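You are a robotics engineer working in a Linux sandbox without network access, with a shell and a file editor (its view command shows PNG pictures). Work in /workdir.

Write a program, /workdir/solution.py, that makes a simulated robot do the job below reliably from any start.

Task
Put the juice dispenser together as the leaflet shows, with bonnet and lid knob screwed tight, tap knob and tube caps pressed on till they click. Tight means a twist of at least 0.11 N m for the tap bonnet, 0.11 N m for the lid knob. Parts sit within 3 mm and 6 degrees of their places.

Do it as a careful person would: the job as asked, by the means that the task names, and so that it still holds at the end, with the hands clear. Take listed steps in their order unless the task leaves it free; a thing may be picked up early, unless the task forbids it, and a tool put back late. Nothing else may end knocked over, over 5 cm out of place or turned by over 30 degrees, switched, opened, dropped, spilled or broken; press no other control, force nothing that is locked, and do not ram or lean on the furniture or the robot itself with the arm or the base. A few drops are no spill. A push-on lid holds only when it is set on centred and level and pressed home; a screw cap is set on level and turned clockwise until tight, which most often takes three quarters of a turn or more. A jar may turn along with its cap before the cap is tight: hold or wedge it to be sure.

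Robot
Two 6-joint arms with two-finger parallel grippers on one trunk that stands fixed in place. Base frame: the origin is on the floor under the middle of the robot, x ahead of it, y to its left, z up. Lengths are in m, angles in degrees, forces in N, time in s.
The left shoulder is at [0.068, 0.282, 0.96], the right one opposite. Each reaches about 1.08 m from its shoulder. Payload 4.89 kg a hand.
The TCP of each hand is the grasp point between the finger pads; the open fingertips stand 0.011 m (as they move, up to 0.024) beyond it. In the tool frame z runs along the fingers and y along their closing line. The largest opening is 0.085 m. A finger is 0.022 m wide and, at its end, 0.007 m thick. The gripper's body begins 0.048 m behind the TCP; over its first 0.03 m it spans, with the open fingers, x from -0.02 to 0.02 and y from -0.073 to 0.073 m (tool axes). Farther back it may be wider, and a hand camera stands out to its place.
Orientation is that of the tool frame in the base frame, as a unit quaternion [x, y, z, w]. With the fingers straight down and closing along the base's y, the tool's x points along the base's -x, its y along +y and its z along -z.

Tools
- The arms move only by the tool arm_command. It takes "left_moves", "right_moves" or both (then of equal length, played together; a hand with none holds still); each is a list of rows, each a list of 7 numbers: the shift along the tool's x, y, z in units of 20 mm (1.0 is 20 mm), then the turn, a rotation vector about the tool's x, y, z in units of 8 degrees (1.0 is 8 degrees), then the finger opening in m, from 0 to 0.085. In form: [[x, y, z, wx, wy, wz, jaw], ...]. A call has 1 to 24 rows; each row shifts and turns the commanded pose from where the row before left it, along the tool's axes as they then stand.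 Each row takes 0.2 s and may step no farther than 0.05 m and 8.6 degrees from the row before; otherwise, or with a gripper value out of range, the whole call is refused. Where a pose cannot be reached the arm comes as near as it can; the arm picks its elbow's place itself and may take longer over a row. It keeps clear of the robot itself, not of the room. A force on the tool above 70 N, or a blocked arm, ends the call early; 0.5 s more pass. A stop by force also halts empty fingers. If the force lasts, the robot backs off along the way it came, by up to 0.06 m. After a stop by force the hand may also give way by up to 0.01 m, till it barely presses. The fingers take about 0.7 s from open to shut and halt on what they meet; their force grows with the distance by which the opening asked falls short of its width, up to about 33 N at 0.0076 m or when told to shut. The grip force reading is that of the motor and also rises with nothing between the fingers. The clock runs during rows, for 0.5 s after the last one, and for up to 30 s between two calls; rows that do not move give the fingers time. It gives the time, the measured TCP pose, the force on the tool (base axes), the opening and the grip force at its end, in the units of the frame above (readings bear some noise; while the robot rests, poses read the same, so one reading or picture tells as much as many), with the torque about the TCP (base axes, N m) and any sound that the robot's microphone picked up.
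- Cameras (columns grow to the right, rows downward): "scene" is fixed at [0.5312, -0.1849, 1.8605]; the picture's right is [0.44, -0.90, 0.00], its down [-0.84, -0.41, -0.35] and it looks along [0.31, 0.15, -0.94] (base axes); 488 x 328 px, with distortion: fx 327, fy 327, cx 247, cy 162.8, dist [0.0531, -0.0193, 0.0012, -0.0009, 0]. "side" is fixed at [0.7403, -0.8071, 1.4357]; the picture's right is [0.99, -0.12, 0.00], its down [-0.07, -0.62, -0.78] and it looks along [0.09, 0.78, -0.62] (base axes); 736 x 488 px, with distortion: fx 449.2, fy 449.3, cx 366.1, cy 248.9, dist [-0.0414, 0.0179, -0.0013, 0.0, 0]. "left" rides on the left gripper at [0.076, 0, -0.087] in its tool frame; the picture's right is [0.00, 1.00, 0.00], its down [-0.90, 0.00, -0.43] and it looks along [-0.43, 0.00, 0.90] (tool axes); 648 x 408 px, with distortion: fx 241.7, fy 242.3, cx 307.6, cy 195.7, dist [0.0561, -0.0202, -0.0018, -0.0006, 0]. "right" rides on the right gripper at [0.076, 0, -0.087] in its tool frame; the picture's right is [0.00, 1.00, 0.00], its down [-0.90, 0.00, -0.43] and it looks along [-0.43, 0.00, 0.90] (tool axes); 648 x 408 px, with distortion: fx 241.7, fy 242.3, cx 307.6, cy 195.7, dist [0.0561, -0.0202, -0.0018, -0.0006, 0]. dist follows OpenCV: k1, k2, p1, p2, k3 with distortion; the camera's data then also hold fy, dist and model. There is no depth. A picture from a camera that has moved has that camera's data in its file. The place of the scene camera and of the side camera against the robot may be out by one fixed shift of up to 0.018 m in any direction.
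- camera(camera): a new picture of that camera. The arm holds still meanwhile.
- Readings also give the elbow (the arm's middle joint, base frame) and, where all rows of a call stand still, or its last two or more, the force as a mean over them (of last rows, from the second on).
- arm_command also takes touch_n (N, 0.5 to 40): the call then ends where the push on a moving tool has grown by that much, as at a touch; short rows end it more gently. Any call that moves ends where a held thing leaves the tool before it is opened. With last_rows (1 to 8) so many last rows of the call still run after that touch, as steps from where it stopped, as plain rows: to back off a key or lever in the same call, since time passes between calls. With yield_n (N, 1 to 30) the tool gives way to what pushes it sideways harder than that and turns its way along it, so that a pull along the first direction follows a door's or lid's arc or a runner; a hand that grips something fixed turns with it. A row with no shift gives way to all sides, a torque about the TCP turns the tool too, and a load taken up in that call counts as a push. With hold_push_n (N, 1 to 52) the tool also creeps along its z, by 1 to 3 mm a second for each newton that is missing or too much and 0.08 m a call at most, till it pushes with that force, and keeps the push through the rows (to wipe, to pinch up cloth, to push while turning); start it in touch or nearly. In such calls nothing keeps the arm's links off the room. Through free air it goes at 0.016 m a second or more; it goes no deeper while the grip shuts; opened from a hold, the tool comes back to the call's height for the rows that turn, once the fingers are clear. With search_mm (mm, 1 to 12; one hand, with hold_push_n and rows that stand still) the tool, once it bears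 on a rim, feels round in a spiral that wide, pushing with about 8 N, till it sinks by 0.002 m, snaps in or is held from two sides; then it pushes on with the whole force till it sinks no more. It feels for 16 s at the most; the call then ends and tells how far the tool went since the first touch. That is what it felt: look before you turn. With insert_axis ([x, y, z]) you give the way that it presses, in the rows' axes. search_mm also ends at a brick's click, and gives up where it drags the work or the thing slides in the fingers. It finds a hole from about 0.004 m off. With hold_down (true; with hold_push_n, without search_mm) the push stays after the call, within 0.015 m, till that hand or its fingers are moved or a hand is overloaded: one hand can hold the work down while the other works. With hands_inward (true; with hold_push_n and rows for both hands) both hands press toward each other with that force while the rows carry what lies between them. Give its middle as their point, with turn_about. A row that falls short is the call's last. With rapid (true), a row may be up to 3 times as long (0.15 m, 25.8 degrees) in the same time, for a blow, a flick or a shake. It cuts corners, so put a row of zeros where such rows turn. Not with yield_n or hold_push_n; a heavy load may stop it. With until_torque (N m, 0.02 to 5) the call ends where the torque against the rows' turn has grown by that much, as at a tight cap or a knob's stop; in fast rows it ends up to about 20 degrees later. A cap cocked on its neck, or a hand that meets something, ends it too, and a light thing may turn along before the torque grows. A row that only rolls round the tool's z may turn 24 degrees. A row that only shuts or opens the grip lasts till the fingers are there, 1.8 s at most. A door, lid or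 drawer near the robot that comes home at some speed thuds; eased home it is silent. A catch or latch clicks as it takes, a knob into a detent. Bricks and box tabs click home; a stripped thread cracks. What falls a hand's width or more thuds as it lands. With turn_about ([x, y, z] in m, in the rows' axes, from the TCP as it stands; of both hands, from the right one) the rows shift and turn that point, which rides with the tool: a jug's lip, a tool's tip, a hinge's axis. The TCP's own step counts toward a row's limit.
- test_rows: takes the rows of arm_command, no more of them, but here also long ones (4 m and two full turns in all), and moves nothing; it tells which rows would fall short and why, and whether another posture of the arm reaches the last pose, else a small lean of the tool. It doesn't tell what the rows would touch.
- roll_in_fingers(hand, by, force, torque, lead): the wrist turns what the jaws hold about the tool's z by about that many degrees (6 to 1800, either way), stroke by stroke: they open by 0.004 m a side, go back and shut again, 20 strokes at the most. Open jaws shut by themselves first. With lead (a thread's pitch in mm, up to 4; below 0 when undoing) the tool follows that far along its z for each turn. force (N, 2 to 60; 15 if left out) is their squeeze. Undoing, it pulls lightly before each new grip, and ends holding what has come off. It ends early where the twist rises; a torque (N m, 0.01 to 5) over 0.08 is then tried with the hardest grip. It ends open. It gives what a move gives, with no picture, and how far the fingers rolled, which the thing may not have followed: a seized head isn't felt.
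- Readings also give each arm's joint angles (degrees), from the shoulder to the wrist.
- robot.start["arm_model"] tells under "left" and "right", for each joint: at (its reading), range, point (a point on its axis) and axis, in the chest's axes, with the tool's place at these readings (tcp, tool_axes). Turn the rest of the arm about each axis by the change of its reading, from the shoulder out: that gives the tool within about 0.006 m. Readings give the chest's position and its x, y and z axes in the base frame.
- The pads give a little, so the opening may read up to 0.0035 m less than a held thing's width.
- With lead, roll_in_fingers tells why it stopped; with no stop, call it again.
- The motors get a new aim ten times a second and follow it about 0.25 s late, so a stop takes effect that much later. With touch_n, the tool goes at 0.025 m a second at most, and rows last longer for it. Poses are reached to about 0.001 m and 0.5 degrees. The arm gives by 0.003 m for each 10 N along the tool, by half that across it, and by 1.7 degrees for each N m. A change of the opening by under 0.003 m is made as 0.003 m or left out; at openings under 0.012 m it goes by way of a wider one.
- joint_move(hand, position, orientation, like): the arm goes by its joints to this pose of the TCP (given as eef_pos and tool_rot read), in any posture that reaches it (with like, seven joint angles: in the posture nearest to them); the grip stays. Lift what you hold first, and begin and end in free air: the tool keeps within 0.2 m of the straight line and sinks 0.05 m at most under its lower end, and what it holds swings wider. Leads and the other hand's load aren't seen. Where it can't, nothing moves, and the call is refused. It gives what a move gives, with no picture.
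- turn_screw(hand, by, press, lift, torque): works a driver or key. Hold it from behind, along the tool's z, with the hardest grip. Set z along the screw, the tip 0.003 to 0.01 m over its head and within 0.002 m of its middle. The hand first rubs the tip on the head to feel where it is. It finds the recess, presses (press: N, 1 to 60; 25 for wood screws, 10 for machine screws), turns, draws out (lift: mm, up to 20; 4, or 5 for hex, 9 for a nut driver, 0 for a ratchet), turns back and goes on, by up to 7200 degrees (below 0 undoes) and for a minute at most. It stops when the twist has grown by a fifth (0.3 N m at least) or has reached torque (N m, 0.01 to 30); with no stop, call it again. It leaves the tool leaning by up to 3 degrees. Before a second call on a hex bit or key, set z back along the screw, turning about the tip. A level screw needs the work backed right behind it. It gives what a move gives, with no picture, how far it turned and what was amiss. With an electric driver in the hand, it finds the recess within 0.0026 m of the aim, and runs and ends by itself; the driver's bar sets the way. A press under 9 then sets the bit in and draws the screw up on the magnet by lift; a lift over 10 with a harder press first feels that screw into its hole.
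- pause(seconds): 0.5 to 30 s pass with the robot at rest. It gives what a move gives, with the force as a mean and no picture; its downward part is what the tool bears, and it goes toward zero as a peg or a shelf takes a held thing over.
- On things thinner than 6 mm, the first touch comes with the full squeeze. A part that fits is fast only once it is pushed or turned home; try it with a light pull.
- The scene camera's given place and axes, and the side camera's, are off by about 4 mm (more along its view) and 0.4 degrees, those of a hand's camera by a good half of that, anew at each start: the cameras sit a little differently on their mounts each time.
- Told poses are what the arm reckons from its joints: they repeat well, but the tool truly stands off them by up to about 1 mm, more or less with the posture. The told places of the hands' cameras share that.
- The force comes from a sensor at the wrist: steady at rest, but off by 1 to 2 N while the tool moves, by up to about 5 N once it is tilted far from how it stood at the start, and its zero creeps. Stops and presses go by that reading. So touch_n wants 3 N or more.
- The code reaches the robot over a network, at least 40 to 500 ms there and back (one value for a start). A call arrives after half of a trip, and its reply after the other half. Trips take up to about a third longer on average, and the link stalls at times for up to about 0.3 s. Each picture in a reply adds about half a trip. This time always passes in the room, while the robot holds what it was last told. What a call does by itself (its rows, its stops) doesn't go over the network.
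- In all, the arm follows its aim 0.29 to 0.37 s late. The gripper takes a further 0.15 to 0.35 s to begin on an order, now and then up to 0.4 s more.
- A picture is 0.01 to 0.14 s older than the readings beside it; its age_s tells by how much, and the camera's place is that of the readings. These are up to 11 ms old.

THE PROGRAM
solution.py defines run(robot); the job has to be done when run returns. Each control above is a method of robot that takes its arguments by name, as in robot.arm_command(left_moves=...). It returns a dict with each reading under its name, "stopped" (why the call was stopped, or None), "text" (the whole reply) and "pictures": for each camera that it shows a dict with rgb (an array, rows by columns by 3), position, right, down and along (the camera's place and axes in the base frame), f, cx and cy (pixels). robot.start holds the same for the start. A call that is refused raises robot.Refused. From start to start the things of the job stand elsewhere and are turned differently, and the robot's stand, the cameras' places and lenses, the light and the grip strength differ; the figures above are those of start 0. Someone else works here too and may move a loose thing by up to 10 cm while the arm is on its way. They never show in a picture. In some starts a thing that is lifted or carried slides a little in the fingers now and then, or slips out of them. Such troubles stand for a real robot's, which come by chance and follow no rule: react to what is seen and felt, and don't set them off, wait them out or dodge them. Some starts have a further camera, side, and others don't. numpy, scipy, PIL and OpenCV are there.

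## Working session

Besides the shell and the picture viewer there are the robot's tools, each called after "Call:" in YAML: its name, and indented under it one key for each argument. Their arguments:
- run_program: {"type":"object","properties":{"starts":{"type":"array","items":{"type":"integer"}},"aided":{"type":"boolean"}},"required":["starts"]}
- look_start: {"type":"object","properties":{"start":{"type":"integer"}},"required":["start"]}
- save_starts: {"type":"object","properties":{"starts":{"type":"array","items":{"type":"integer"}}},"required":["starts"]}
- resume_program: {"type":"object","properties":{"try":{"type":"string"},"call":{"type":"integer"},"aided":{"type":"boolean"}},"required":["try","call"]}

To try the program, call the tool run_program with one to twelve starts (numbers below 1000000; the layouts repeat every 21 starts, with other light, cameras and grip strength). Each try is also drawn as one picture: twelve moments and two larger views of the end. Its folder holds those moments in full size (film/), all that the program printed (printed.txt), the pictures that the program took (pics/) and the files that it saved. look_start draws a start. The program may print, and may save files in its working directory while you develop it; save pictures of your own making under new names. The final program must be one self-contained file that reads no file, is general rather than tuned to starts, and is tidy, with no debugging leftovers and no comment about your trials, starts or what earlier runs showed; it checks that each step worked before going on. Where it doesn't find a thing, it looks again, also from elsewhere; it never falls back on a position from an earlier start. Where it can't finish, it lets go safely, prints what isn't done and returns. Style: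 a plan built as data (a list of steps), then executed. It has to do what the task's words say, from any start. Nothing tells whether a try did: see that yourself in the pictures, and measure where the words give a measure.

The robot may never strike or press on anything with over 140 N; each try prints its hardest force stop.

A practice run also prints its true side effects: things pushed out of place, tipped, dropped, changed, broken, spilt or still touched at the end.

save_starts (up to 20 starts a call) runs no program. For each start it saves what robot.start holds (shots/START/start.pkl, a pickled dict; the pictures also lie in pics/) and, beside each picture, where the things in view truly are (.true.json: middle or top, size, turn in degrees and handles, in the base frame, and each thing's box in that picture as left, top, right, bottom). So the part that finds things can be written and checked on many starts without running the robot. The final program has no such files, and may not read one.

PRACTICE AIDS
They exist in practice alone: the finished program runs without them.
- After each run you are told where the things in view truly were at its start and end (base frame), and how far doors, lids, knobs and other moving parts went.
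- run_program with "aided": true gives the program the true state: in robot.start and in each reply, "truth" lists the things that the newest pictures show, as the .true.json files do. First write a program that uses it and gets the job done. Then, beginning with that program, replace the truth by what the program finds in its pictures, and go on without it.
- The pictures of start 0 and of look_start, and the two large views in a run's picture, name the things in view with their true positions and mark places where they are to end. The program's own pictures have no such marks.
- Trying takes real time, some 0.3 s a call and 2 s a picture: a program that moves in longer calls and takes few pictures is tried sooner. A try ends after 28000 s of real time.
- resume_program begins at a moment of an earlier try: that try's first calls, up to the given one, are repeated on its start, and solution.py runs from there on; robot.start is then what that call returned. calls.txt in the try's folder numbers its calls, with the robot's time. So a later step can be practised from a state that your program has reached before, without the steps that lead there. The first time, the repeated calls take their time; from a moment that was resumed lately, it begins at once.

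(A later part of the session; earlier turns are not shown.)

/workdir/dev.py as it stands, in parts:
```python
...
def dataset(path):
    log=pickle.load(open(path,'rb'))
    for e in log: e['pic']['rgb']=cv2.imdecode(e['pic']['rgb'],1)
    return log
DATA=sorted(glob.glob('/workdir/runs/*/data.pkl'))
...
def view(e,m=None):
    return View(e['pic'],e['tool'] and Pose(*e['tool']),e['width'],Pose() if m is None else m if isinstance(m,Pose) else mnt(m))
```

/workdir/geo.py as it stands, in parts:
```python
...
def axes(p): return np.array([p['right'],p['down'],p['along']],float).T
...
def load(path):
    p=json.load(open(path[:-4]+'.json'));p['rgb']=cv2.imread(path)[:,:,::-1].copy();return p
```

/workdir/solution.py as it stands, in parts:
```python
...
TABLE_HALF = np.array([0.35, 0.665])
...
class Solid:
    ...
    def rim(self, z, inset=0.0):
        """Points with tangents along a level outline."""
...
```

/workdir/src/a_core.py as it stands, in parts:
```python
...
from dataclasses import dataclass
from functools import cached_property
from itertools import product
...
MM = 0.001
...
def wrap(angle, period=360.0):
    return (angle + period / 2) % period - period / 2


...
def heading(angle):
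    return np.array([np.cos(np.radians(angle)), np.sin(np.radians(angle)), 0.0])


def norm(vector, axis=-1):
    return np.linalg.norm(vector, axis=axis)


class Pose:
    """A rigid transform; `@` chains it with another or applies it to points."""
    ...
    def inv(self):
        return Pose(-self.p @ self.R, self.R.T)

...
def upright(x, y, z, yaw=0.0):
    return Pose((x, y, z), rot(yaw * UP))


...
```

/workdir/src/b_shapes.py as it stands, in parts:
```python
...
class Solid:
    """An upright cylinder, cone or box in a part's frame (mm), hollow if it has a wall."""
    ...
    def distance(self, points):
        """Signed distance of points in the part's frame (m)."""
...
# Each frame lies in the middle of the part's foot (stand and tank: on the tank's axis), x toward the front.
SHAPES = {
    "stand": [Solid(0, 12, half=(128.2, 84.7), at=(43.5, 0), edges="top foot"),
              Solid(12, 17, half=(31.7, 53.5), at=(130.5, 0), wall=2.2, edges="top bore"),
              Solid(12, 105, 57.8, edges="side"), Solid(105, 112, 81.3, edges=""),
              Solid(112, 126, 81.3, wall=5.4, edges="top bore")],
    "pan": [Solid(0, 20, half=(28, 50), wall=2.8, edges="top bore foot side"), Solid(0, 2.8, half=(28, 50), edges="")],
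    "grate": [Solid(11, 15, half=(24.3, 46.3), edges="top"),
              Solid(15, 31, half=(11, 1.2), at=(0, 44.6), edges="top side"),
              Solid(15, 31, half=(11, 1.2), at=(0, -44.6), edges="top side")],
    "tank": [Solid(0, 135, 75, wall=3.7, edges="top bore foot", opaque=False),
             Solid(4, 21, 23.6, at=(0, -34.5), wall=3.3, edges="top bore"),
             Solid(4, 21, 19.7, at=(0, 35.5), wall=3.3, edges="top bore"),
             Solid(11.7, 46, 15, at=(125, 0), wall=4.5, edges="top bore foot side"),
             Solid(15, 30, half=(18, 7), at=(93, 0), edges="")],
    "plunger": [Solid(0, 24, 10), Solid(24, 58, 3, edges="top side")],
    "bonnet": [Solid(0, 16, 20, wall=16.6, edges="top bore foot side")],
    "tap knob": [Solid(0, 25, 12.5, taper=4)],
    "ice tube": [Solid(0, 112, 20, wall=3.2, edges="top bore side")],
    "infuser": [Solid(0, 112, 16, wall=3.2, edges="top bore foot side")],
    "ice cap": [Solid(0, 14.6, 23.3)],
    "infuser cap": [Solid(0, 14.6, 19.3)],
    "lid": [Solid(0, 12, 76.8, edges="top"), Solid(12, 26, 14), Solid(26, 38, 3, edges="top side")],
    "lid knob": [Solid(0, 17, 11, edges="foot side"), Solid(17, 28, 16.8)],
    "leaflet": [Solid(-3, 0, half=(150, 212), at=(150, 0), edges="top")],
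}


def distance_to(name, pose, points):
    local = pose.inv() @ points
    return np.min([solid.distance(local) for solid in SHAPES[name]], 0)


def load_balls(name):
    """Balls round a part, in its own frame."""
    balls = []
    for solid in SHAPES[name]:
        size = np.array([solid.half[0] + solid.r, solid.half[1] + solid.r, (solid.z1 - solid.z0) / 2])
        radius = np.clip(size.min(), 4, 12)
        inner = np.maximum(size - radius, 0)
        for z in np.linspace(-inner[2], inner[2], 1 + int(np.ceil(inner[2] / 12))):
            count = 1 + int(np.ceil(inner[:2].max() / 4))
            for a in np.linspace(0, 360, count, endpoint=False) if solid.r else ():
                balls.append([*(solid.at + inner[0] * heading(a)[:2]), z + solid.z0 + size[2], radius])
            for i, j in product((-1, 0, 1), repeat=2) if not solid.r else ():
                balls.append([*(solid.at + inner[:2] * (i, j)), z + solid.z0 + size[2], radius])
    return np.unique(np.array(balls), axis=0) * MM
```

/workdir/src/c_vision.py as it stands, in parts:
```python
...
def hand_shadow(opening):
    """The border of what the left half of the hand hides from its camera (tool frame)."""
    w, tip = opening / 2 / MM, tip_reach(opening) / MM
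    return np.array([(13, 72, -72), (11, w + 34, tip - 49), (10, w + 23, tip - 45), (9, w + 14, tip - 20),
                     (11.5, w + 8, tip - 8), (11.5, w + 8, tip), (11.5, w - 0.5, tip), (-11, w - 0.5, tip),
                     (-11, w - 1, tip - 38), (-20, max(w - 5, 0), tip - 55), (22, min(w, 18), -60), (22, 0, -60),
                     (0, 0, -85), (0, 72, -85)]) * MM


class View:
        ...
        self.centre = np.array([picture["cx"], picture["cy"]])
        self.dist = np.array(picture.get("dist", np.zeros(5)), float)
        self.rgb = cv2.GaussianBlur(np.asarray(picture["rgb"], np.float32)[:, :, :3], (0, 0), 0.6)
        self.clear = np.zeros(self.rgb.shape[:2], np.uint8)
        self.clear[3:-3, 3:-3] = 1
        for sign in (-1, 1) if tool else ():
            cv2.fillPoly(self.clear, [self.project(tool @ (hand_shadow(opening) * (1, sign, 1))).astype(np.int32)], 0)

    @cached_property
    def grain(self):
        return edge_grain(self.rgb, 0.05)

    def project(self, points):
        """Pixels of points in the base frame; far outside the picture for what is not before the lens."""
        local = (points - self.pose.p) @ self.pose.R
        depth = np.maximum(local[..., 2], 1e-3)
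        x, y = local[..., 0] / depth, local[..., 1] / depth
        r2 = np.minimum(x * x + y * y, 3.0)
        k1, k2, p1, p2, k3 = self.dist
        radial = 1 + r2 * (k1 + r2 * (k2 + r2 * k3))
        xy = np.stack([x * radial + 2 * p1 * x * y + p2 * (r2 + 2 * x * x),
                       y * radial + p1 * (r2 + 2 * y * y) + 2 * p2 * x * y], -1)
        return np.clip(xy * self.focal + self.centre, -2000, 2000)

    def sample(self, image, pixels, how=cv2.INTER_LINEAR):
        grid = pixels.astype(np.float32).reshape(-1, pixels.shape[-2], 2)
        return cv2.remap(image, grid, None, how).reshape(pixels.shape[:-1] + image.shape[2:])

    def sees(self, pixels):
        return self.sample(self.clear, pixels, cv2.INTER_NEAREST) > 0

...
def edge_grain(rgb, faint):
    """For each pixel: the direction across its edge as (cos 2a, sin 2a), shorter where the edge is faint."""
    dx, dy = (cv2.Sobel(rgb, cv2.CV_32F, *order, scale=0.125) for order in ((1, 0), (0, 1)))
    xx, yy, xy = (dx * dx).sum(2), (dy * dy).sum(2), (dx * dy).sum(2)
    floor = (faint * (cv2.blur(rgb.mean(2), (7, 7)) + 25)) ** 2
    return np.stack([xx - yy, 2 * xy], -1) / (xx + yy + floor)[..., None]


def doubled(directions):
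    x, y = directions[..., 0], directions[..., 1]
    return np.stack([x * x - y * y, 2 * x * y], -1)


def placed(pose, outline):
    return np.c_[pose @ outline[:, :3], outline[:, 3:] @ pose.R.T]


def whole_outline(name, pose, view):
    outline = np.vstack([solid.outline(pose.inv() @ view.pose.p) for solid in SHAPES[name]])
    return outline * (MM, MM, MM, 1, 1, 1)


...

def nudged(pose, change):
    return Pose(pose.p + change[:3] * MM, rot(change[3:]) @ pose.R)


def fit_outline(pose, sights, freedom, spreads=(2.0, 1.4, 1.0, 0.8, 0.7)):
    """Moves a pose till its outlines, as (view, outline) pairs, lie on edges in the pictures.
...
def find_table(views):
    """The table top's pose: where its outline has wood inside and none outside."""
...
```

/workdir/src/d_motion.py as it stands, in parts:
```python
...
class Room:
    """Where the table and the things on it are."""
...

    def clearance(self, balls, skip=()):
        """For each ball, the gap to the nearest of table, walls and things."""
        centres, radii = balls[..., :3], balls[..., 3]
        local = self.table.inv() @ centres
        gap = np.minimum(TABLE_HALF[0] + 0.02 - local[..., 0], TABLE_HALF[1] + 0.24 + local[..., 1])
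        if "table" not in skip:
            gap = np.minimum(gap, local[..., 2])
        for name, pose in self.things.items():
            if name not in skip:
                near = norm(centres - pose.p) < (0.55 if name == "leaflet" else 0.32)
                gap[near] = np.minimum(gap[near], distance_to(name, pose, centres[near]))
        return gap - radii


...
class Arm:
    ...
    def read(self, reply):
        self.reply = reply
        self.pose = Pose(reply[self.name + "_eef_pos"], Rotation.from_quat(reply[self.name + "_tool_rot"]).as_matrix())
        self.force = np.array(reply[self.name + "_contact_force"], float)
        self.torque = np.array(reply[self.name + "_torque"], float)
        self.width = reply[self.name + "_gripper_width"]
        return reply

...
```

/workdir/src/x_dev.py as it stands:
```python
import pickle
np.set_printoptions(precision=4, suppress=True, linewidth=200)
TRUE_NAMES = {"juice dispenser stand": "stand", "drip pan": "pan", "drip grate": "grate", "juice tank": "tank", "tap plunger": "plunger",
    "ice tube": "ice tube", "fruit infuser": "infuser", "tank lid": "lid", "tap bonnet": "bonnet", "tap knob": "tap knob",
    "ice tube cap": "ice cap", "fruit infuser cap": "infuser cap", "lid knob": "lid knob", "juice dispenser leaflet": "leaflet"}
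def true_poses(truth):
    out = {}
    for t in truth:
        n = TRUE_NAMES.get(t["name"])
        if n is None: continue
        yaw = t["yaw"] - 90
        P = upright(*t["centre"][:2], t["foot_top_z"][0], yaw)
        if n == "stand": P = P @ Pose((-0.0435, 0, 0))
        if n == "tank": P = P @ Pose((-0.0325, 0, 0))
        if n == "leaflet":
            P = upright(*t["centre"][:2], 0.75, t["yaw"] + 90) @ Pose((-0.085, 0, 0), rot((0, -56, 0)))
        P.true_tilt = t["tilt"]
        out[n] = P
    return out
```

View /workdir/v/b.png

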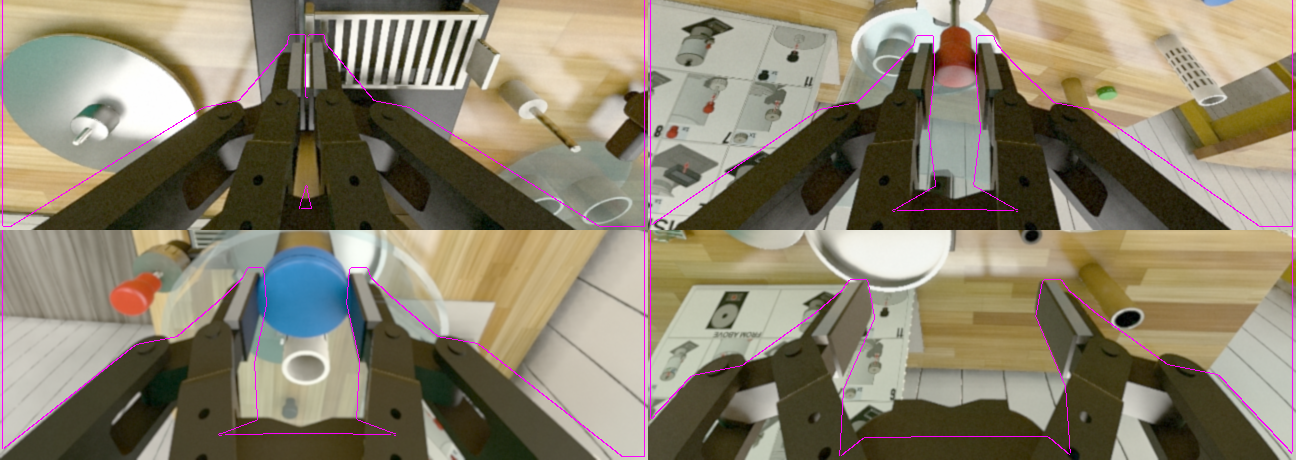

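View /workdir/v/a.png

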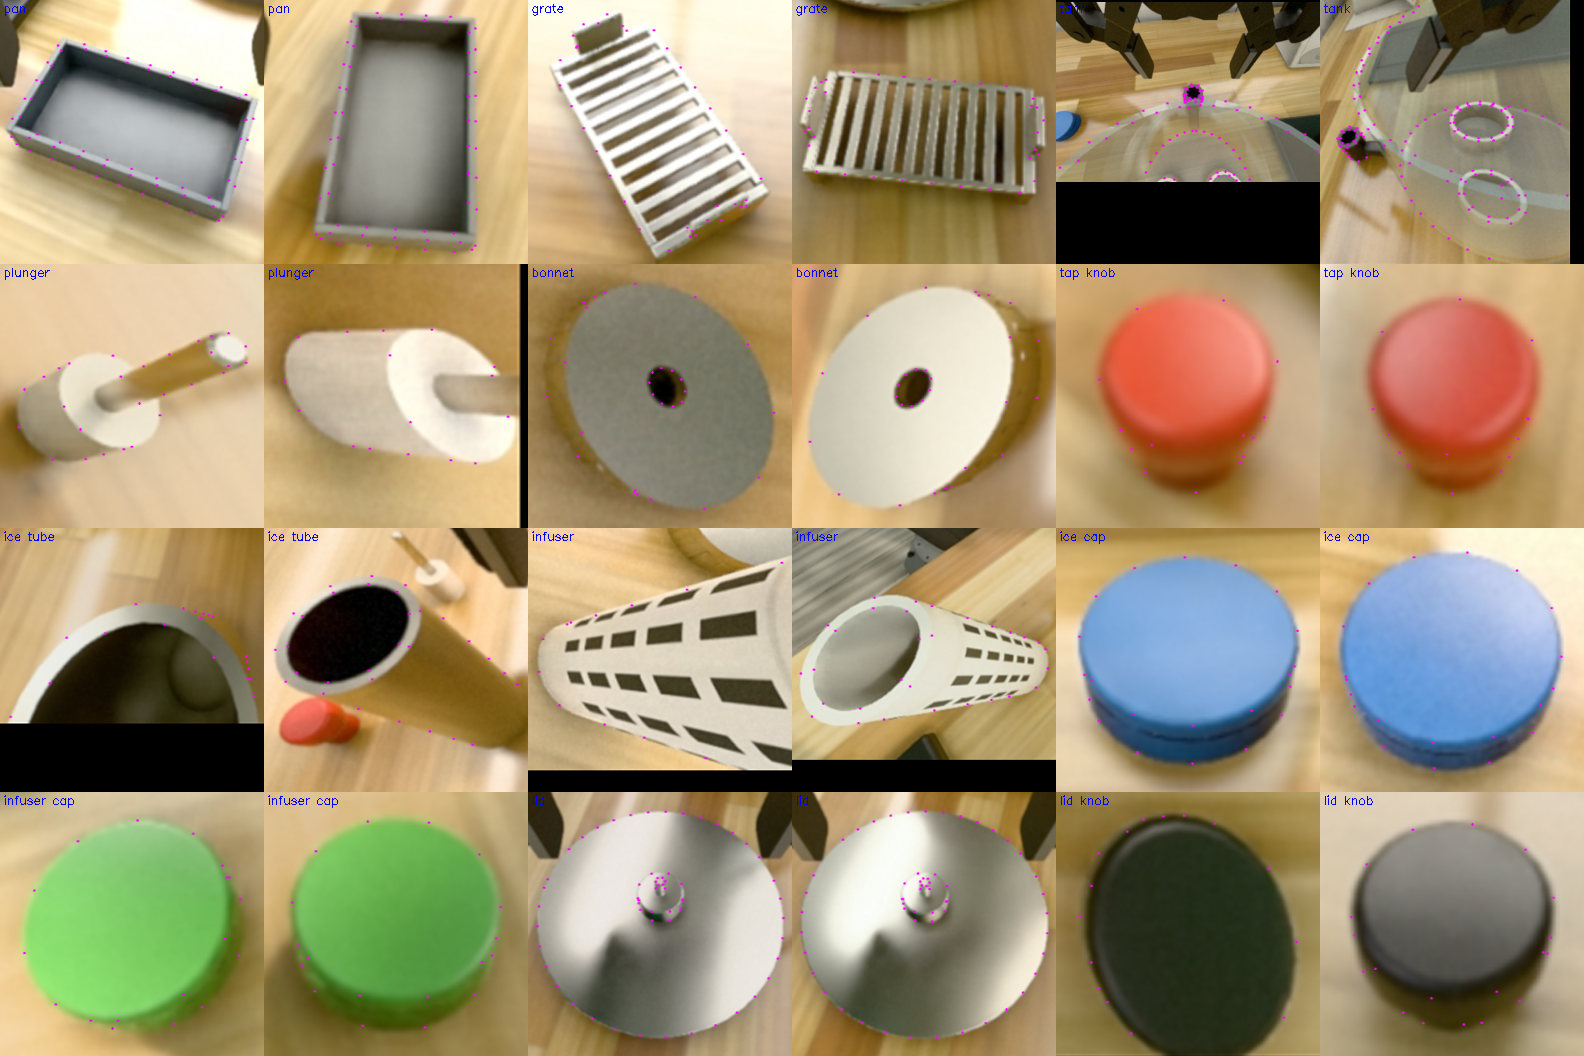

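```bash
cd /workdir && python3 - <<'E'
s=open('/workdir/src/b_shapes.py').read()
a=s.index('SHAPES = {');b=s.index('def distance_to')
s=s[:a]+'''SHAPES = {
    "stand": [Solid(0, 11.5, half=(127.5, 84.3), at=(43.4, 0), edges="top foot"),
              Solid(11.5, 16.6, half=(31.4, 53.5), at=(130, 0), wall=2.5, edges="top bore"),
              Solid(11.5, 105, 57.8, edges="side"), Solid(105, 112, 81, edges=""),
              Solid(112, 126, 81, wall=5.4, edges="top bore")],
    "pan": [Solid(0, 19.8, half=(27.9, 49.9), wall=2.8, edges="top bore foot side"),
            Solid(0, 4, half=(27, 49), edges="")],
    "grate": [Solid(12, 15.7, half=(24.3, 46), edges="top"),
              Solid(15.7, 30.8, half=(10.8, 1.2), at=(0, 44.7), edges="top side"),
              Solid(15.7, 30.8, half=(10.8, 1.2), at=(0, -44.7), edges="top side"),
              Solid(0, 12, half=(24, 1), at=(0, 45), edges=""), Solid(0, 12, half=(24, 1), at=(0, -45), edges="")],
    "tank": [Solid(0.8, 134.8, 74.9, wall=3.7, edges="top bore foot", opaque=False),
             Solid(4, 25.7, 23.6, at=(0, -34), wall=3.3, edges="top bore"),
             Solid(4, 25.7, 19.6, at=(0, 36), wall=3.3, edges="top bore"),
             Solid(11.7, 45.7, 14.9, at=(125, 0), wall=4.5, edges="top bore foot side"),
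             Solid(15, 30, half=(18, 7), at=(93, 0), edges="")],
    "plunger": [Solid(0.5, 24, 10), Solid(24, 57.3, 2.9, edges="top side")],
    "bonnet": [Solid(0, 15.9, 20, wall=16.6, edges="top bore foot side")],
    "tap knob": [Solid(0, 23.3, 12.6, taper=3.9)],
    "ice tube": [Solid(0, 112, 19.9, wall=3.2, edges="top bore side")],
    "infuser": [Solid(0, 112, 15.9, wall=3.2, edges="top bore foot side")],
    "ice cap": [Solid(0, 14.4, 23.3)],
    "infuser cap": [Solid(0, 14.4, 19.3)],
    "lid": [Solid(8, 11.5, 76.6, edges="top"), Solid(0, 8, 70, edges=""), Solid(12, 25.7, 13.9),
            Solid(25.7, 37.8, 2.7, edges="top side")],
    "lid knob": [Solid(0, 16.6, 11, edges="foot side"), Solid(16.6, 26.8, 16.8)],
    "leaflet": [Solid(-3, 0, half=(150, 212), at=(150, 0), edges="top")],
}


'''+s[b:]
open('/workdir/src/b_shapes.py','w').write(s)
s=open('/workdir/src/c_vision.py').read()
s=s.replace("(22, min(w, 18), -60), (22, 0, -60)","(22, min(w, 18), -50), (22, 0, -50)").replace("(-20, max(w - 5, 0), tip - 55)","(-12, max(w - 5, 0), tip - 47)")
a=s.index("def whole_outline");b=s.index("def nudged")
s=s[:a]+'''def whole_outline(name, pose, eye):
    outline = np.vstack([solid.outline(pose.inv() @ eye) for solid in SHAPES[name]])
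    return outline * (MM, MM, MM, 1, 1, 1)


def unhidden(points, eye, things):
    """Which points no thing ({name: pose}) hides from the eye."""
    way = (eye - points) / norm(eye - points)[:, None]
    steps = np.r_[1:30:1.5, 30:300:4] * MM
    rays = points[:, None] + way[:, None] * steps[steps < norm(eye - points).min(), None]
    clear = np.ones(len(points), bool)
    for name, pose in things.items():
        near = norm(rays - pose.p) < extent(name)
        if name != "leaflet" and near.any():
            local = pose.inv() @ rays[near]
            near[near] = np.min([solid.distance(local) for solid in SHAPES[name] if solid.opaque], 0) < -0.3 * MM
            clear &= ~near.any(1)
    return clear


def seen_outline(name, pose, view, others):
    """The points of a part's outline that the view shows, in the part's frame."""
    outline = whole_outline(name, pose, view.pose.p)
    points = pose @ outline[:, :3]
    shown = view.sees(view.project(points))
    if view.tool:
        shown |= (np.abs(view.tool.inv() @ points) < (0.03, view.opening / 2 - MM, 0.03)).all(1)
    if shown.any():
        shown[shown] = unhidden(points[shown], view.pose.p, {**others, name: pose})
    return outline[shown]


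'''+s[b:]
open('/workdir/src/c_vision.py','w').write(s)
s=open('/workdir/src/b_shapes.py').read()
s=s.replace('''def load_balls(name):''','''@cache
def extent(name):
    """How far the part reaches from its frame's origin."""
    return max(np.hypot(norm(np.abs(solid.at) + solid.half) + solid.r, solid.z1) for solid in SHAPES[name]) * MM


@cache
def load_balls(name):''')
open('/workdir/src/b_shapes.py','w').write(s)
s=open('/workdir/src/a_core.py').read()
s=s.replace("import cached_property","import cache, cached_property")
open('/workdir/src/a_core.py','w').write(s)
E
cat > t1.py <<'E'
from dev import *
M=pickle.load(open('v/mounts.pkl','rb'))
C={}
for f in DATA:
    D=dataset(f);T={}
    for e in D:
        if e['tag'] in('scene','survey'): T.update(true_poses(e['truth']))
    tb=find_table([view(e) for e in D if e['tag'] in('scene',)]); L=[t for e in D for t in e['truth'] if 'leaf' in t['name']]
    if L: print(L[0]['centre'],L[0]['size'],L[0]['yaw'],L[0]['tilt'],L[0]['foot_top_z'],(tb.inv()@np.array(L[0]['centre'])).round(2),round(tb.yaw))
    for e in D:
        if e['tag']=='survey':
            v=view(e,M[f,e['cam']])
            for n,P in T.items():
                if n=='leaflet': continue
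                s=max(SHAPES[n],key=lambda s:s.r+s.half[0]);r=(s.r or s.half[0])
                a=np.array([heading(k) for k in range(0,360,30)]);X=P@((a*r*.55+(*s.at,s.z1))*MM);Y=P@((a*(r+25))*MM)
                u,w=v.project(X),v.project(Y)
                if v.sees(u).all() and norm((P.p-v.pose.p)[:2])<.35 and unhidden(X,v.pose.p,{k:q for k,q in T.items() if k!=n}).all():
                    c=np.log(np.median(v.sample(v.rgb,u),0)+10);b=np.log(np.median(v.rgb[::4,::4].reshape(-1,3),0)+10)
                    C.setdefault(n,{}).setdefault(f,[]).append([c[0]-c[1],c[2]-c[1],c.mean(),c.mean()-b.mean()])
                    c=np.log(np.median(v.sample(v.rgb,w),0)+10);C.setdefault('wood',{}).setdefault((f,n),[]).append([c[0]-c[1],c[2]-c[1],c.mean(),c.mean()-b.mean()])
for n,c in C.items():
    c=np.array([np.median(x,0) for x in c.values()]);print(n.ljust(12),len(c),c.min(0).round(2),c.max(0).round(2))
E
python3 t1.py
```

```text
[1.144, -0.333, 0.873] [0.42, 0.193, 0.265] -87.0 0 [0.74, 1.005] [ 0.18 -0.33  0.13] 0
[1.174, -0.191, 0.873] [0.42, 0.193, 0.265] -85.0 0 [0.74, 1.005] [ 0.21 -0.17  0.13] 3
[0.961, -0.638, 0.873] [0.42, 0.193, 0.265] -104.0 0 [0.74, 1.005] [ 0.13 -0.35  0.13] -12
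[1.126, -0.051, 0.873] [0.42, 0.193, 0.265] -76.0 0 [0.74, 1.005] [ 0.13 -0.9   0.13] 13
[1.11, -0.116, 0.873] [0.42, 0.193, 0.265] -83.0 0 [0.74, 1.005] [ 0.12 -0.32  0.13] 9
[1.097, -0.195, 0.873] [0.42, 0.193, 0.265] -79.0 0 [0.74, 1.005] [ 0.18 -0.34  0.13] 3
[1.046, -0.43, 0.873] [0.42, 0.193, 0.265] -93.0 0 [0.74, 1.005] [ 0.15 -0.8   0.13] -7
[1.041, -0.477, 0.873] [0.42, 0.193, 0.265] -98.0 0 [0.74, 1.005] [ 0.21 -0.34  0.13] -9
[1.165, 0.099, 0.873] [0.42, 0.193, 0.265] -82.0 0 [0.74, 1.005] [ 0.19 -0.24  0.13] 15
[1.106, -0.34, 0.873] [0.42, 0.193, 0.265] -101.0 0 [0.74, 1.005] [ 0.19 -0.22  0.13] -14
[1.099, -0.358, 0.873] [0.42, 0.193, 0.265] -108.0 0 [0.74, 1.005] [ 0.2  -0.25  0.13] -6
ice tube     11 [ 0.11 -0.71  2.56 -2.39] [ 0.31 -0.11  3.28 -1.58]
wood         143 [-0.01 -0.75  4.15 -0.7 ] [ 0.39 -0.13  5.31  0.59]
infuser      11 [ 0.01 -0.38  4.07 -0.61] [ 0.11 -0.09  4.79 -0.  ]
tap knob     11 [ 0.57 -0.35  4.53 -0.18] [ 1.13 -0.06  5.01  0.29]
ice cap      11 [-0.72  0.35  4.5  -0.02] [-0.34  0.43  5.11  0.36]
infuser cap  11 [-0.59 -0.89  4.76 -0.09] [-0.44 -0.63  5.01  0.28]
stand        11 [-0.18 -0.49  3.56 -1.08] [ 0.13 -0.12  4.75 -0.09]
pan          11 [-0.04 -0.09  4.35 -0.16] [0.04 0.02 5.03 0.22]
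bonnet       11 [-0.02 -0.23  4.84  0.09] [ 0.08 -0.03  5.53  0.82]
lid knob     11 [-0.07 -0.41  3.25 -1.32] [ 0.08 -0.01  4.13 -0.63]
lid          11 [-0.04 -0.23  4.25 -0.28] [ 0.02 -0.03  5.5   0.6 ]
tank         11 [ 0.01 -0.34  4.48 -0.03] [ 0.15 -0.15  5.16  0.58]
grate        11 [-0.01 -0.38  4.01 -0.43] [ 0.1  -0.11  5.09  0.3 ]
plunger      11 [ 0.   -0.15  5.26  0.43] [ 0.07 -0.05  5.5   0.8 ]
```

```bash
cd /workdir && cat > src/c_wfind.py <<'E'
# ---------------------------------------------------------------- finding things

# For each part, the lowest and highest (red - green, blue - green, brightness) of its top, in logarithms.
TINTS = {
    "tap knob": ((0.5, -0.5, -0.8), (1.6, 0.1, 0.6)),
    "ice cap": ((-1.2, 0.2, -0.8), (-0.25, 0.9, 0.7)),
    "infuser cap": ((-1.1, -1.4, -0.8), (-0.3, -0.45, 0.6)),
    "lid knob": ((-0.15, -0.5, -2.5), (0.15, 0.15, -0.4)),
    "ice tube": ((-0.3, -0.9, -3.5), (0.5, 0.2, -1.1)),
    "infuser": ((-0.1, -0.45, -0.8), (0.15, 0.1, 0.4)),
    "pan": ((-0.12, -0.15, -0.6), (0.08, 0.15, 0.4)),
    "bonnet": ((-0.1, -0.27, -0.4), (0.1, 0.1, 1.2)),
    "plunger": ((-0.08, -0.2, 0.2), (0.1, 0.1, 1.2)),
    "lid": ((-0.2, -0.3, -0.7), (0.08, 0.1, 1.0)),
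}
CELL = 0.002


def is_round(name):
    return all(solid.r and solid.at == (0, 0) for solid in SHAPES[name])


def tint_match(name, pose, views, others):
    """How well the colour of the part's top suits it (0 to 1)."""
    if name not in TINTS:
        return 1.0
    solid = max(SHAPES[name], key=lambda s: s.r + s.half[0])
    spots = pose @ (solid.rim(solid.z1, 0.45 * (solid.r + solid.half[0]))[:, :3] * MM)
    tints = []
    for view in views:
        pixels = view.project(spots)
        shown = view.sees(pixels) & unhidden(spots, view.pose.p, others)
        if shown.mean() > 0.5:
            red, green, blue = np.log(np.median(view.sample(view.rgb, pixels)[shown], 0) + 10)
            tints.append((red - green, blue - green, (red + green + blue) / 3 - view.level))
    if not tints:
        return 0.5
    tint = np.median(tints, 0)
    return float(np.exp(-0.5 * norm((tint - np.clip(tint, *TINTS[name])) / (0.08, 0.12, 0.25)) ** 2))


def refine(name, pose, views, others, freedom, spreads=(2.0, 1.4, 1.0, 0.8, 0.7)):
    """Fits a part to the views. Gives its pose, how well its outline is borne out and how much of it shows."""
    sights = [(view, seen_outline(name, pose, view, others)) for view in views]
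    sights = [(view, outline) for view, outline in sights if len(outline) >= 8]
    if not sights:
        return pose, 0.0, 0.0
    pose, support = fit_outline(pose, sights, freedom, spreads)
    shown = max(len(outline) / len(whole_outline(name, pose, view.pose.p)) for view, outline in sights)
    return pose, float(np.concatenate(support).mean()), shown


class Chart:
    """Edges that several views agree on, in level planes over a patch of the table."""

    def __init__(self, views, frame, half):
        self.views, self.frame = views, frame
        self.axes = [np.arange(-h, h, CELL) for h in half]
        self.planes = {}

    def plane(self, level):
        if level not in self.planes:
            grid = self.frame @ np.stack(np.meshgrid(*self.axes, [level * 2 * CELL]), -1)[:, :, 0]
            total, weights = 0.0, 0.15
            for view in self.views:
                pixels = view.project(grid)
                steep = ((view.pose.p[2] - grid[..., 2]) / norm(grid - view.pose.p)) ** 3
                weight = (steep * cv2.erode(view.sees(pixels).astype(np.uint8), np.ones((3, 3))))[..., None]
                total, weights = total + weight * edge_grain(view.sample(view.rgb, pixels), 0.04), weights + weight
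            self.planes[level] = (total / weights).astype(np.float32)
        return self.planes[level]

    def response(self, outline):
        """How well an outline (chart's axes) is borne out with its origin at each cell."""
        size = int(np.ceil(np.abs(outline[:, :2]).max() / CELL))
        cells = np.round(outline[:, :2] / CELL).astype(int) + size
        levels, score = np.round(outline[:, 2] / (2 * CELL)).astype(int), 0.0
        for level in set(levels):
            stamp = np.zeros((2 * size + 1, 2 * size + 1, 2), np.float32)
            np.add.at(stamp, tuple(cells[levels == level, ::-1].T), -doubled(outline[levels == level, 3:]))
            for k in (0, 1):
                score += cv2.filter2D(self.plane(level)[..., k], -1, stamp[..., k], borderType=cv2.BORDER_CONSTANT)
        return score / len(outline)

    def score(self, outline):
        """The same for one outline in its place."""
        cells = (outline[:, :2] - [axis[0] for axis in self.axes]) / CELL
        levels, score = np.round(outline[:, 2] / (2 * CELL)).astype(int), 0.0
        for level in set(levels):
            grain = cv2.remap(self.plane(level), cells[None, levels == level].astype(np.float32), None, cv2.INTER_LINEAR)
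            score -= (grain[0] * doubled(outline[levels == level, 3:])).sum()
        return score / len(outline)

    def candidates(self, name, rest, room, count):
        """The likeliest free places of a part that rests in the given way."""
        eye = np.array([0, 0, 0.6])
        outline = placed(rest, whole_outline(name, rest, eye))
        outline = outline[(np.abs(outline[:, 5]) < 0.5) & unhidden(outline[:, :3], eye, {name: rest})]
        radial = np.abs((outline[:, :2] * outline[:, 3:5]).sum(1)) < 1e-6
        turning = radial.mean() < 0.2
        yaws = np.arange(0, 360 if rest.tilt > 1 else 180, 5.0) if turning else [0.0]
        best, best_yaw = np.full([len(axis) for axis in self.axes[::-1]], -1.0), 0.0
        for yaw in yaws:
            score = self.response(placed(upright(0, 0, 0, yaw), outline if turning else outline[radial]))
            best, best_yaw = np.maximum(best, score), np.where(score > best, yaw, best_yaw)
        rows, columns = np.nonzero(best == cv2.dilate(best, np.ones((9, 9))))
        found = []
        for k in np.argsort(-best[rows, columns])[:40 * count]:
            spot = self.axes[0][columns[k]], self.axes[1][rows[k]], 0
            pose = upright(*spot, best_yaw[rows[k], columns[k]])
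            if not room.holds(self.frame @ pose.p):
                continue
            if not turning and not radial.all():
                pose = max((upright(*spot, yaw) for yaw in np.arange(0, 360, 1.5)),
                           key=lambda turned: self.score(placed(turned, outline)))
            if room.fits(name, self.frame @ pose @ rest):
                found.append(self.frame @ pose @ rest)
            if len(found) == count:
                break
        return found

    def find(self, name, room, rest=Pose(), count=8):
        """The best supported pose of a part, with its merit (0 to 1)."""
        others, best = room.without(name), (None, 0.0)
        for pose in self.candidates(name, rest, room, count):
            views = sorted((view for view in self.views if view.sees(view.project(pose.p[None]))[0]),
                           key=lambda view: norm(view.pose.p - pose.p))[:4]
            pose, support, shown = refine(name, pose, views, others, (4, 4, 0.5, 0, 0, 0 if is_round(name) and rest.tilt < 1 else 4))
            merit = support * min(1.0, 2 * shown) * (0.3 + 0.7 * tint_match(name, pose, views, others))
            self.log.append((name, merit, support, pose))
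            if merit > best[1]:
                best = pose, merit
        return best


E
python3 - <<'E'
s=open('/workdir/src/c_vision.py').read()
s=s.replace('''    def project(self''','''    @cached_property
    def level(self):
        return np.log(np.median(self.rgb[::4, ::4], (0, 1)) + 10).mean()

    def project(self''')
open('/workdir/src/c_vision.py','w').write(s)
s=open('/workdir/src/d_motion.py').read()
s=s.replace('''    def clearance(self''','''    def without(self, *names):
        return {name: pose for name, pose in self.things.items() if name not in names}

    def holds(self, points, margin=0.0):
        """Whether the points lie over the table."""
        return bool((np.abs((self.table.inv() @ points)[..., :2]) < TABLE_HALF - margin).all())

    def gap_round(self, name, pose):
        """The gap between a part at that pose and the other things."""
        balls = load_balls(name)
        return self.clearance(np.c_[pose @ balls[:, :3], balls[:, 3]], ("table", name)).min()

    def fits(self, name, pose):
        """Whether the part could be there: clear of the others, and not inside the tank."""
        in_tank = name != "tank" and "tank" in self.things and norm(self.things["tank"].p - pose.p) < 0.075
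        return not in_tank and self.gap_round(name, pose) > -0.008

    def clearance(self''').replace('near = norm(centres - pose.p) < (0.55 if name == "leaflet" else 0.32)','near = norm(centres - pose.p) < extent(name) + 0.12')
open('/workdir/src/d_motion.py','w').write(s)
E
cat > t3.py <<'E'
from dev import *
import multiprocessing as mp
cv2.setNumThreads(1)
M=pickle.load(open('v/mounts.pkl','rb'))
ORDER=["stand","tank","lid","ice tube","pan","grate","infuser","ice cap","infuser cap","tap knob","lid knob","bonnet","plunger"]
def one(f):
    D=dataset(f);T={};t0=time.time()
    for e in D:
        if e['tag'] in('scene','survey'): T.update(true_poses(e['truth']))
    V=[view(e,M[f,e['cam']]) for e in D if e['tag']=='survey']
    tb=find_table(V+[view(D[0])]);room=Room(tb);C=Chart(V,tb,TABLE_HALF+0.03);C.log=[];out=f[-11:-9]+' tb %s %d '%(tb.p[:2].round(2),tb.yaw)
    for n in ORDER:
        C.log=[];P,m=C.find(n,room)
        if P is None: out+=f'{n}:NONE ';continue
        room.things[n]=P;e=norm(P.p-T[n].p)/MM;dy=0 if is_round(n) else wrap(P.yaw-T[n].yaw,360 if n in('tank','stand') else 180)
        sec=max([l[1] for l in C.log if norm(l[3].p-T[n].p)>.01]+[0]);rank=[i for i,l in enumerate(C.log) if norm(l[3].p-T[n].p)<.01][:1]
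        out+='%s %d/%d%s%s|'%(n[:1]+n[-3:],m*100,sec*100,'' if rank==[0] else rank,' ERR%.0f,%.0f'%(e,dy) if e>2.5 or abs(dy)>2 else '')
    return out+' %.0fs'%(time.time()-t0)
with mp.Pool(2) as p:
    for o in p.imap(one,DATA): print(o)
E
OMP_NUM_THREADS=1 OPENBLAS_NUM_THREADS=1 python3 t3.py
```

```text
t4 tb [0.96 0.  ] 1 sand 71/28|tank 63/26|llid 76/34|iube 72/9|ppan 73/37|gate 80/45|iser 72/32|icap 87/16|icap 77/20[1]|tnob 73/14|lnob 81/44|bnet 80/50|pger 70/31| 16s
42 tb [ 0.96 -0.03] 4 sand 75/30|tank 73/26|llid 79/26|iube 84/12|ppan 83/28|gate 81/65[1]|iser 82/26[1]|icap 80/21|icap 76/20|tnob 83/16|lnob 87/49|bnet 84/33|pger 74/31| 16s
43 tb [ 0.9  -0.27] -12 sand 76/29|tank 78/26|llid 83/24|iube 82/12|ppan 81/42|gate 78/61|iser 77/25|icap 93/18|icap 90/20[1]|tnob 82/15|lnob 83/59|bnet 85/40|pger 72/24| 19s
44 tb [0.91 0.26] 10 sand 72/25|tank 75/32|llid 80/27|iube 84/9|ppan 81/31|gate 76/52|iser 72/36[1]|icap 87/20|icap 84/29[1]|tnob 79/20|lnob 87/48|bnet 81/37|pger 77/37| 19s
45 tb [0.93 0.17] 9 sand 78/32|tank 72/27|llid 81/12|iube 84/19|ppan 86/36|gate 78/56[1]|iser 82/39|icap 90/17|icap 86/31|tnob 81/17|lnob 85/53|bnet 86/46|pger 80/36| 22s
47 tb [0.91 0.14] 3 sand 68/29|tank 75/23|llid 66/25|iube 86/11|ppan 72/35|gate 59/52[1]|iser 69/26[1]|icap 89/17|icap 84/31[1]|tnob 80/14|lnob 80/47|bnet 84/37|pger 69/22| 19s
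48 tb [ 0.93 -0.09] -6 sand 69/26|tank 71/22|llid 75/23|iube 87/10|ppan 79/43|gate 80/42|iser 72/33|icap 84/16|icap 83/21[1]|tnob 84/15|lnob 89/51|bnet 84/31|pger 76/28| 19s
49 tb [ 0.91 -0.12] -8 sand 68/28|tank 80/24|llid 72/25|iube 89/8|ppan 72/26|gate 66/50|iser 82/27|icap 87/18|icap 82/40|tnob 81/14|lnob 80/45|bnet 84/37|pger 80/31| 20s
50 tb [0.92 0.27] 15 sand 69/25|tank 68/28|llid 78/12|iube 79/13|ppan 76/40|gate 71/53 ERR3,-1|iser 73/29|icap 89/21|icap 81/20[1]|tnob 81/15|lnob 82/52|bnet 80/61|pger 78/16| 18s
51 tb [ 0.97 -0.09] -13 sand 71/28|tank 78/29|llid 75/29|iube 90/13|ppan 83/42|gate 74/50|iser 80/30|icap 91/21|icap 86/21[1]|tnob 80/13|lnob 86/50|bnet 86/34|pger 78/13| 18s
52 tb [ 0.93 -0.1 ] -6 sand 67/25|tank 71/24|llid 78/21|iube 75/11|ppan 77/26|gate 68/54|iser 72/32|icap 87/42|icap 85/19[1]|tnob 77/15|lnob 79/51|bnet 78/38|pger 67/29| 21s
```

```bash
cd /workdir && ls && ls src runs v | head -120 && wc -l src/*.py && cat build.sh
```

```text
__pycache__
build.sh
bundle.py
dev.py
fd1.py
fh.py
fitdim.py
geo.py
lay.py
lib0.py
mont.py
ortho.py
pics
runs
shots
solution.py
src
start0
t1.py
t2.py
t3.py
v
runs:
002_start20
003_start0
005_start0
006_start0
007_start4
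008_start4
009_start42
009_start43
009_start44
009_start45
009_start47
009_start48
009_start49
009_start50
009_start51
009_start52
010_start2
011_start2
012_start2
013_start2
014_start2
015_start2
016_start2
017_start2
018_start2
019_start2
020_start2
021_start2
022_start23
023_start23

src:
a_core.py
b_shapes.py
c_vision.py
c_wfind.py
d_motion.py
e_grasps.py
x_dev.py
y_data.py
y_exp.py
y_servo.py
z_run.py

v:
a.png
asm23.pkl
b.png
c.png
hand.pkl
leaf.png
med.pkl
mounts.pkl
scenes0.png
scenes1.png
  174 src/a_core.py
  119 src/b_shapes.py
  191 src/c_vision.py
  135 src/c_wfind.py
  170 src/d_motion.py
   79 src/e_grasps.py
   19 src/x_dev.py
   46 src/y_data.py
  113 src/y_exp.py
   18 src/y_servo.py
   18 src/z_run.py
 1082 total
#!/bin/bash
# usage: build.sh [extra dev files...]
cd /workdir; cat src/[a-w]_*.py > solution.py; for f in "$@"; do cat src/$f.py >> solution.py; done; python3 -m py_compile solution.py
```

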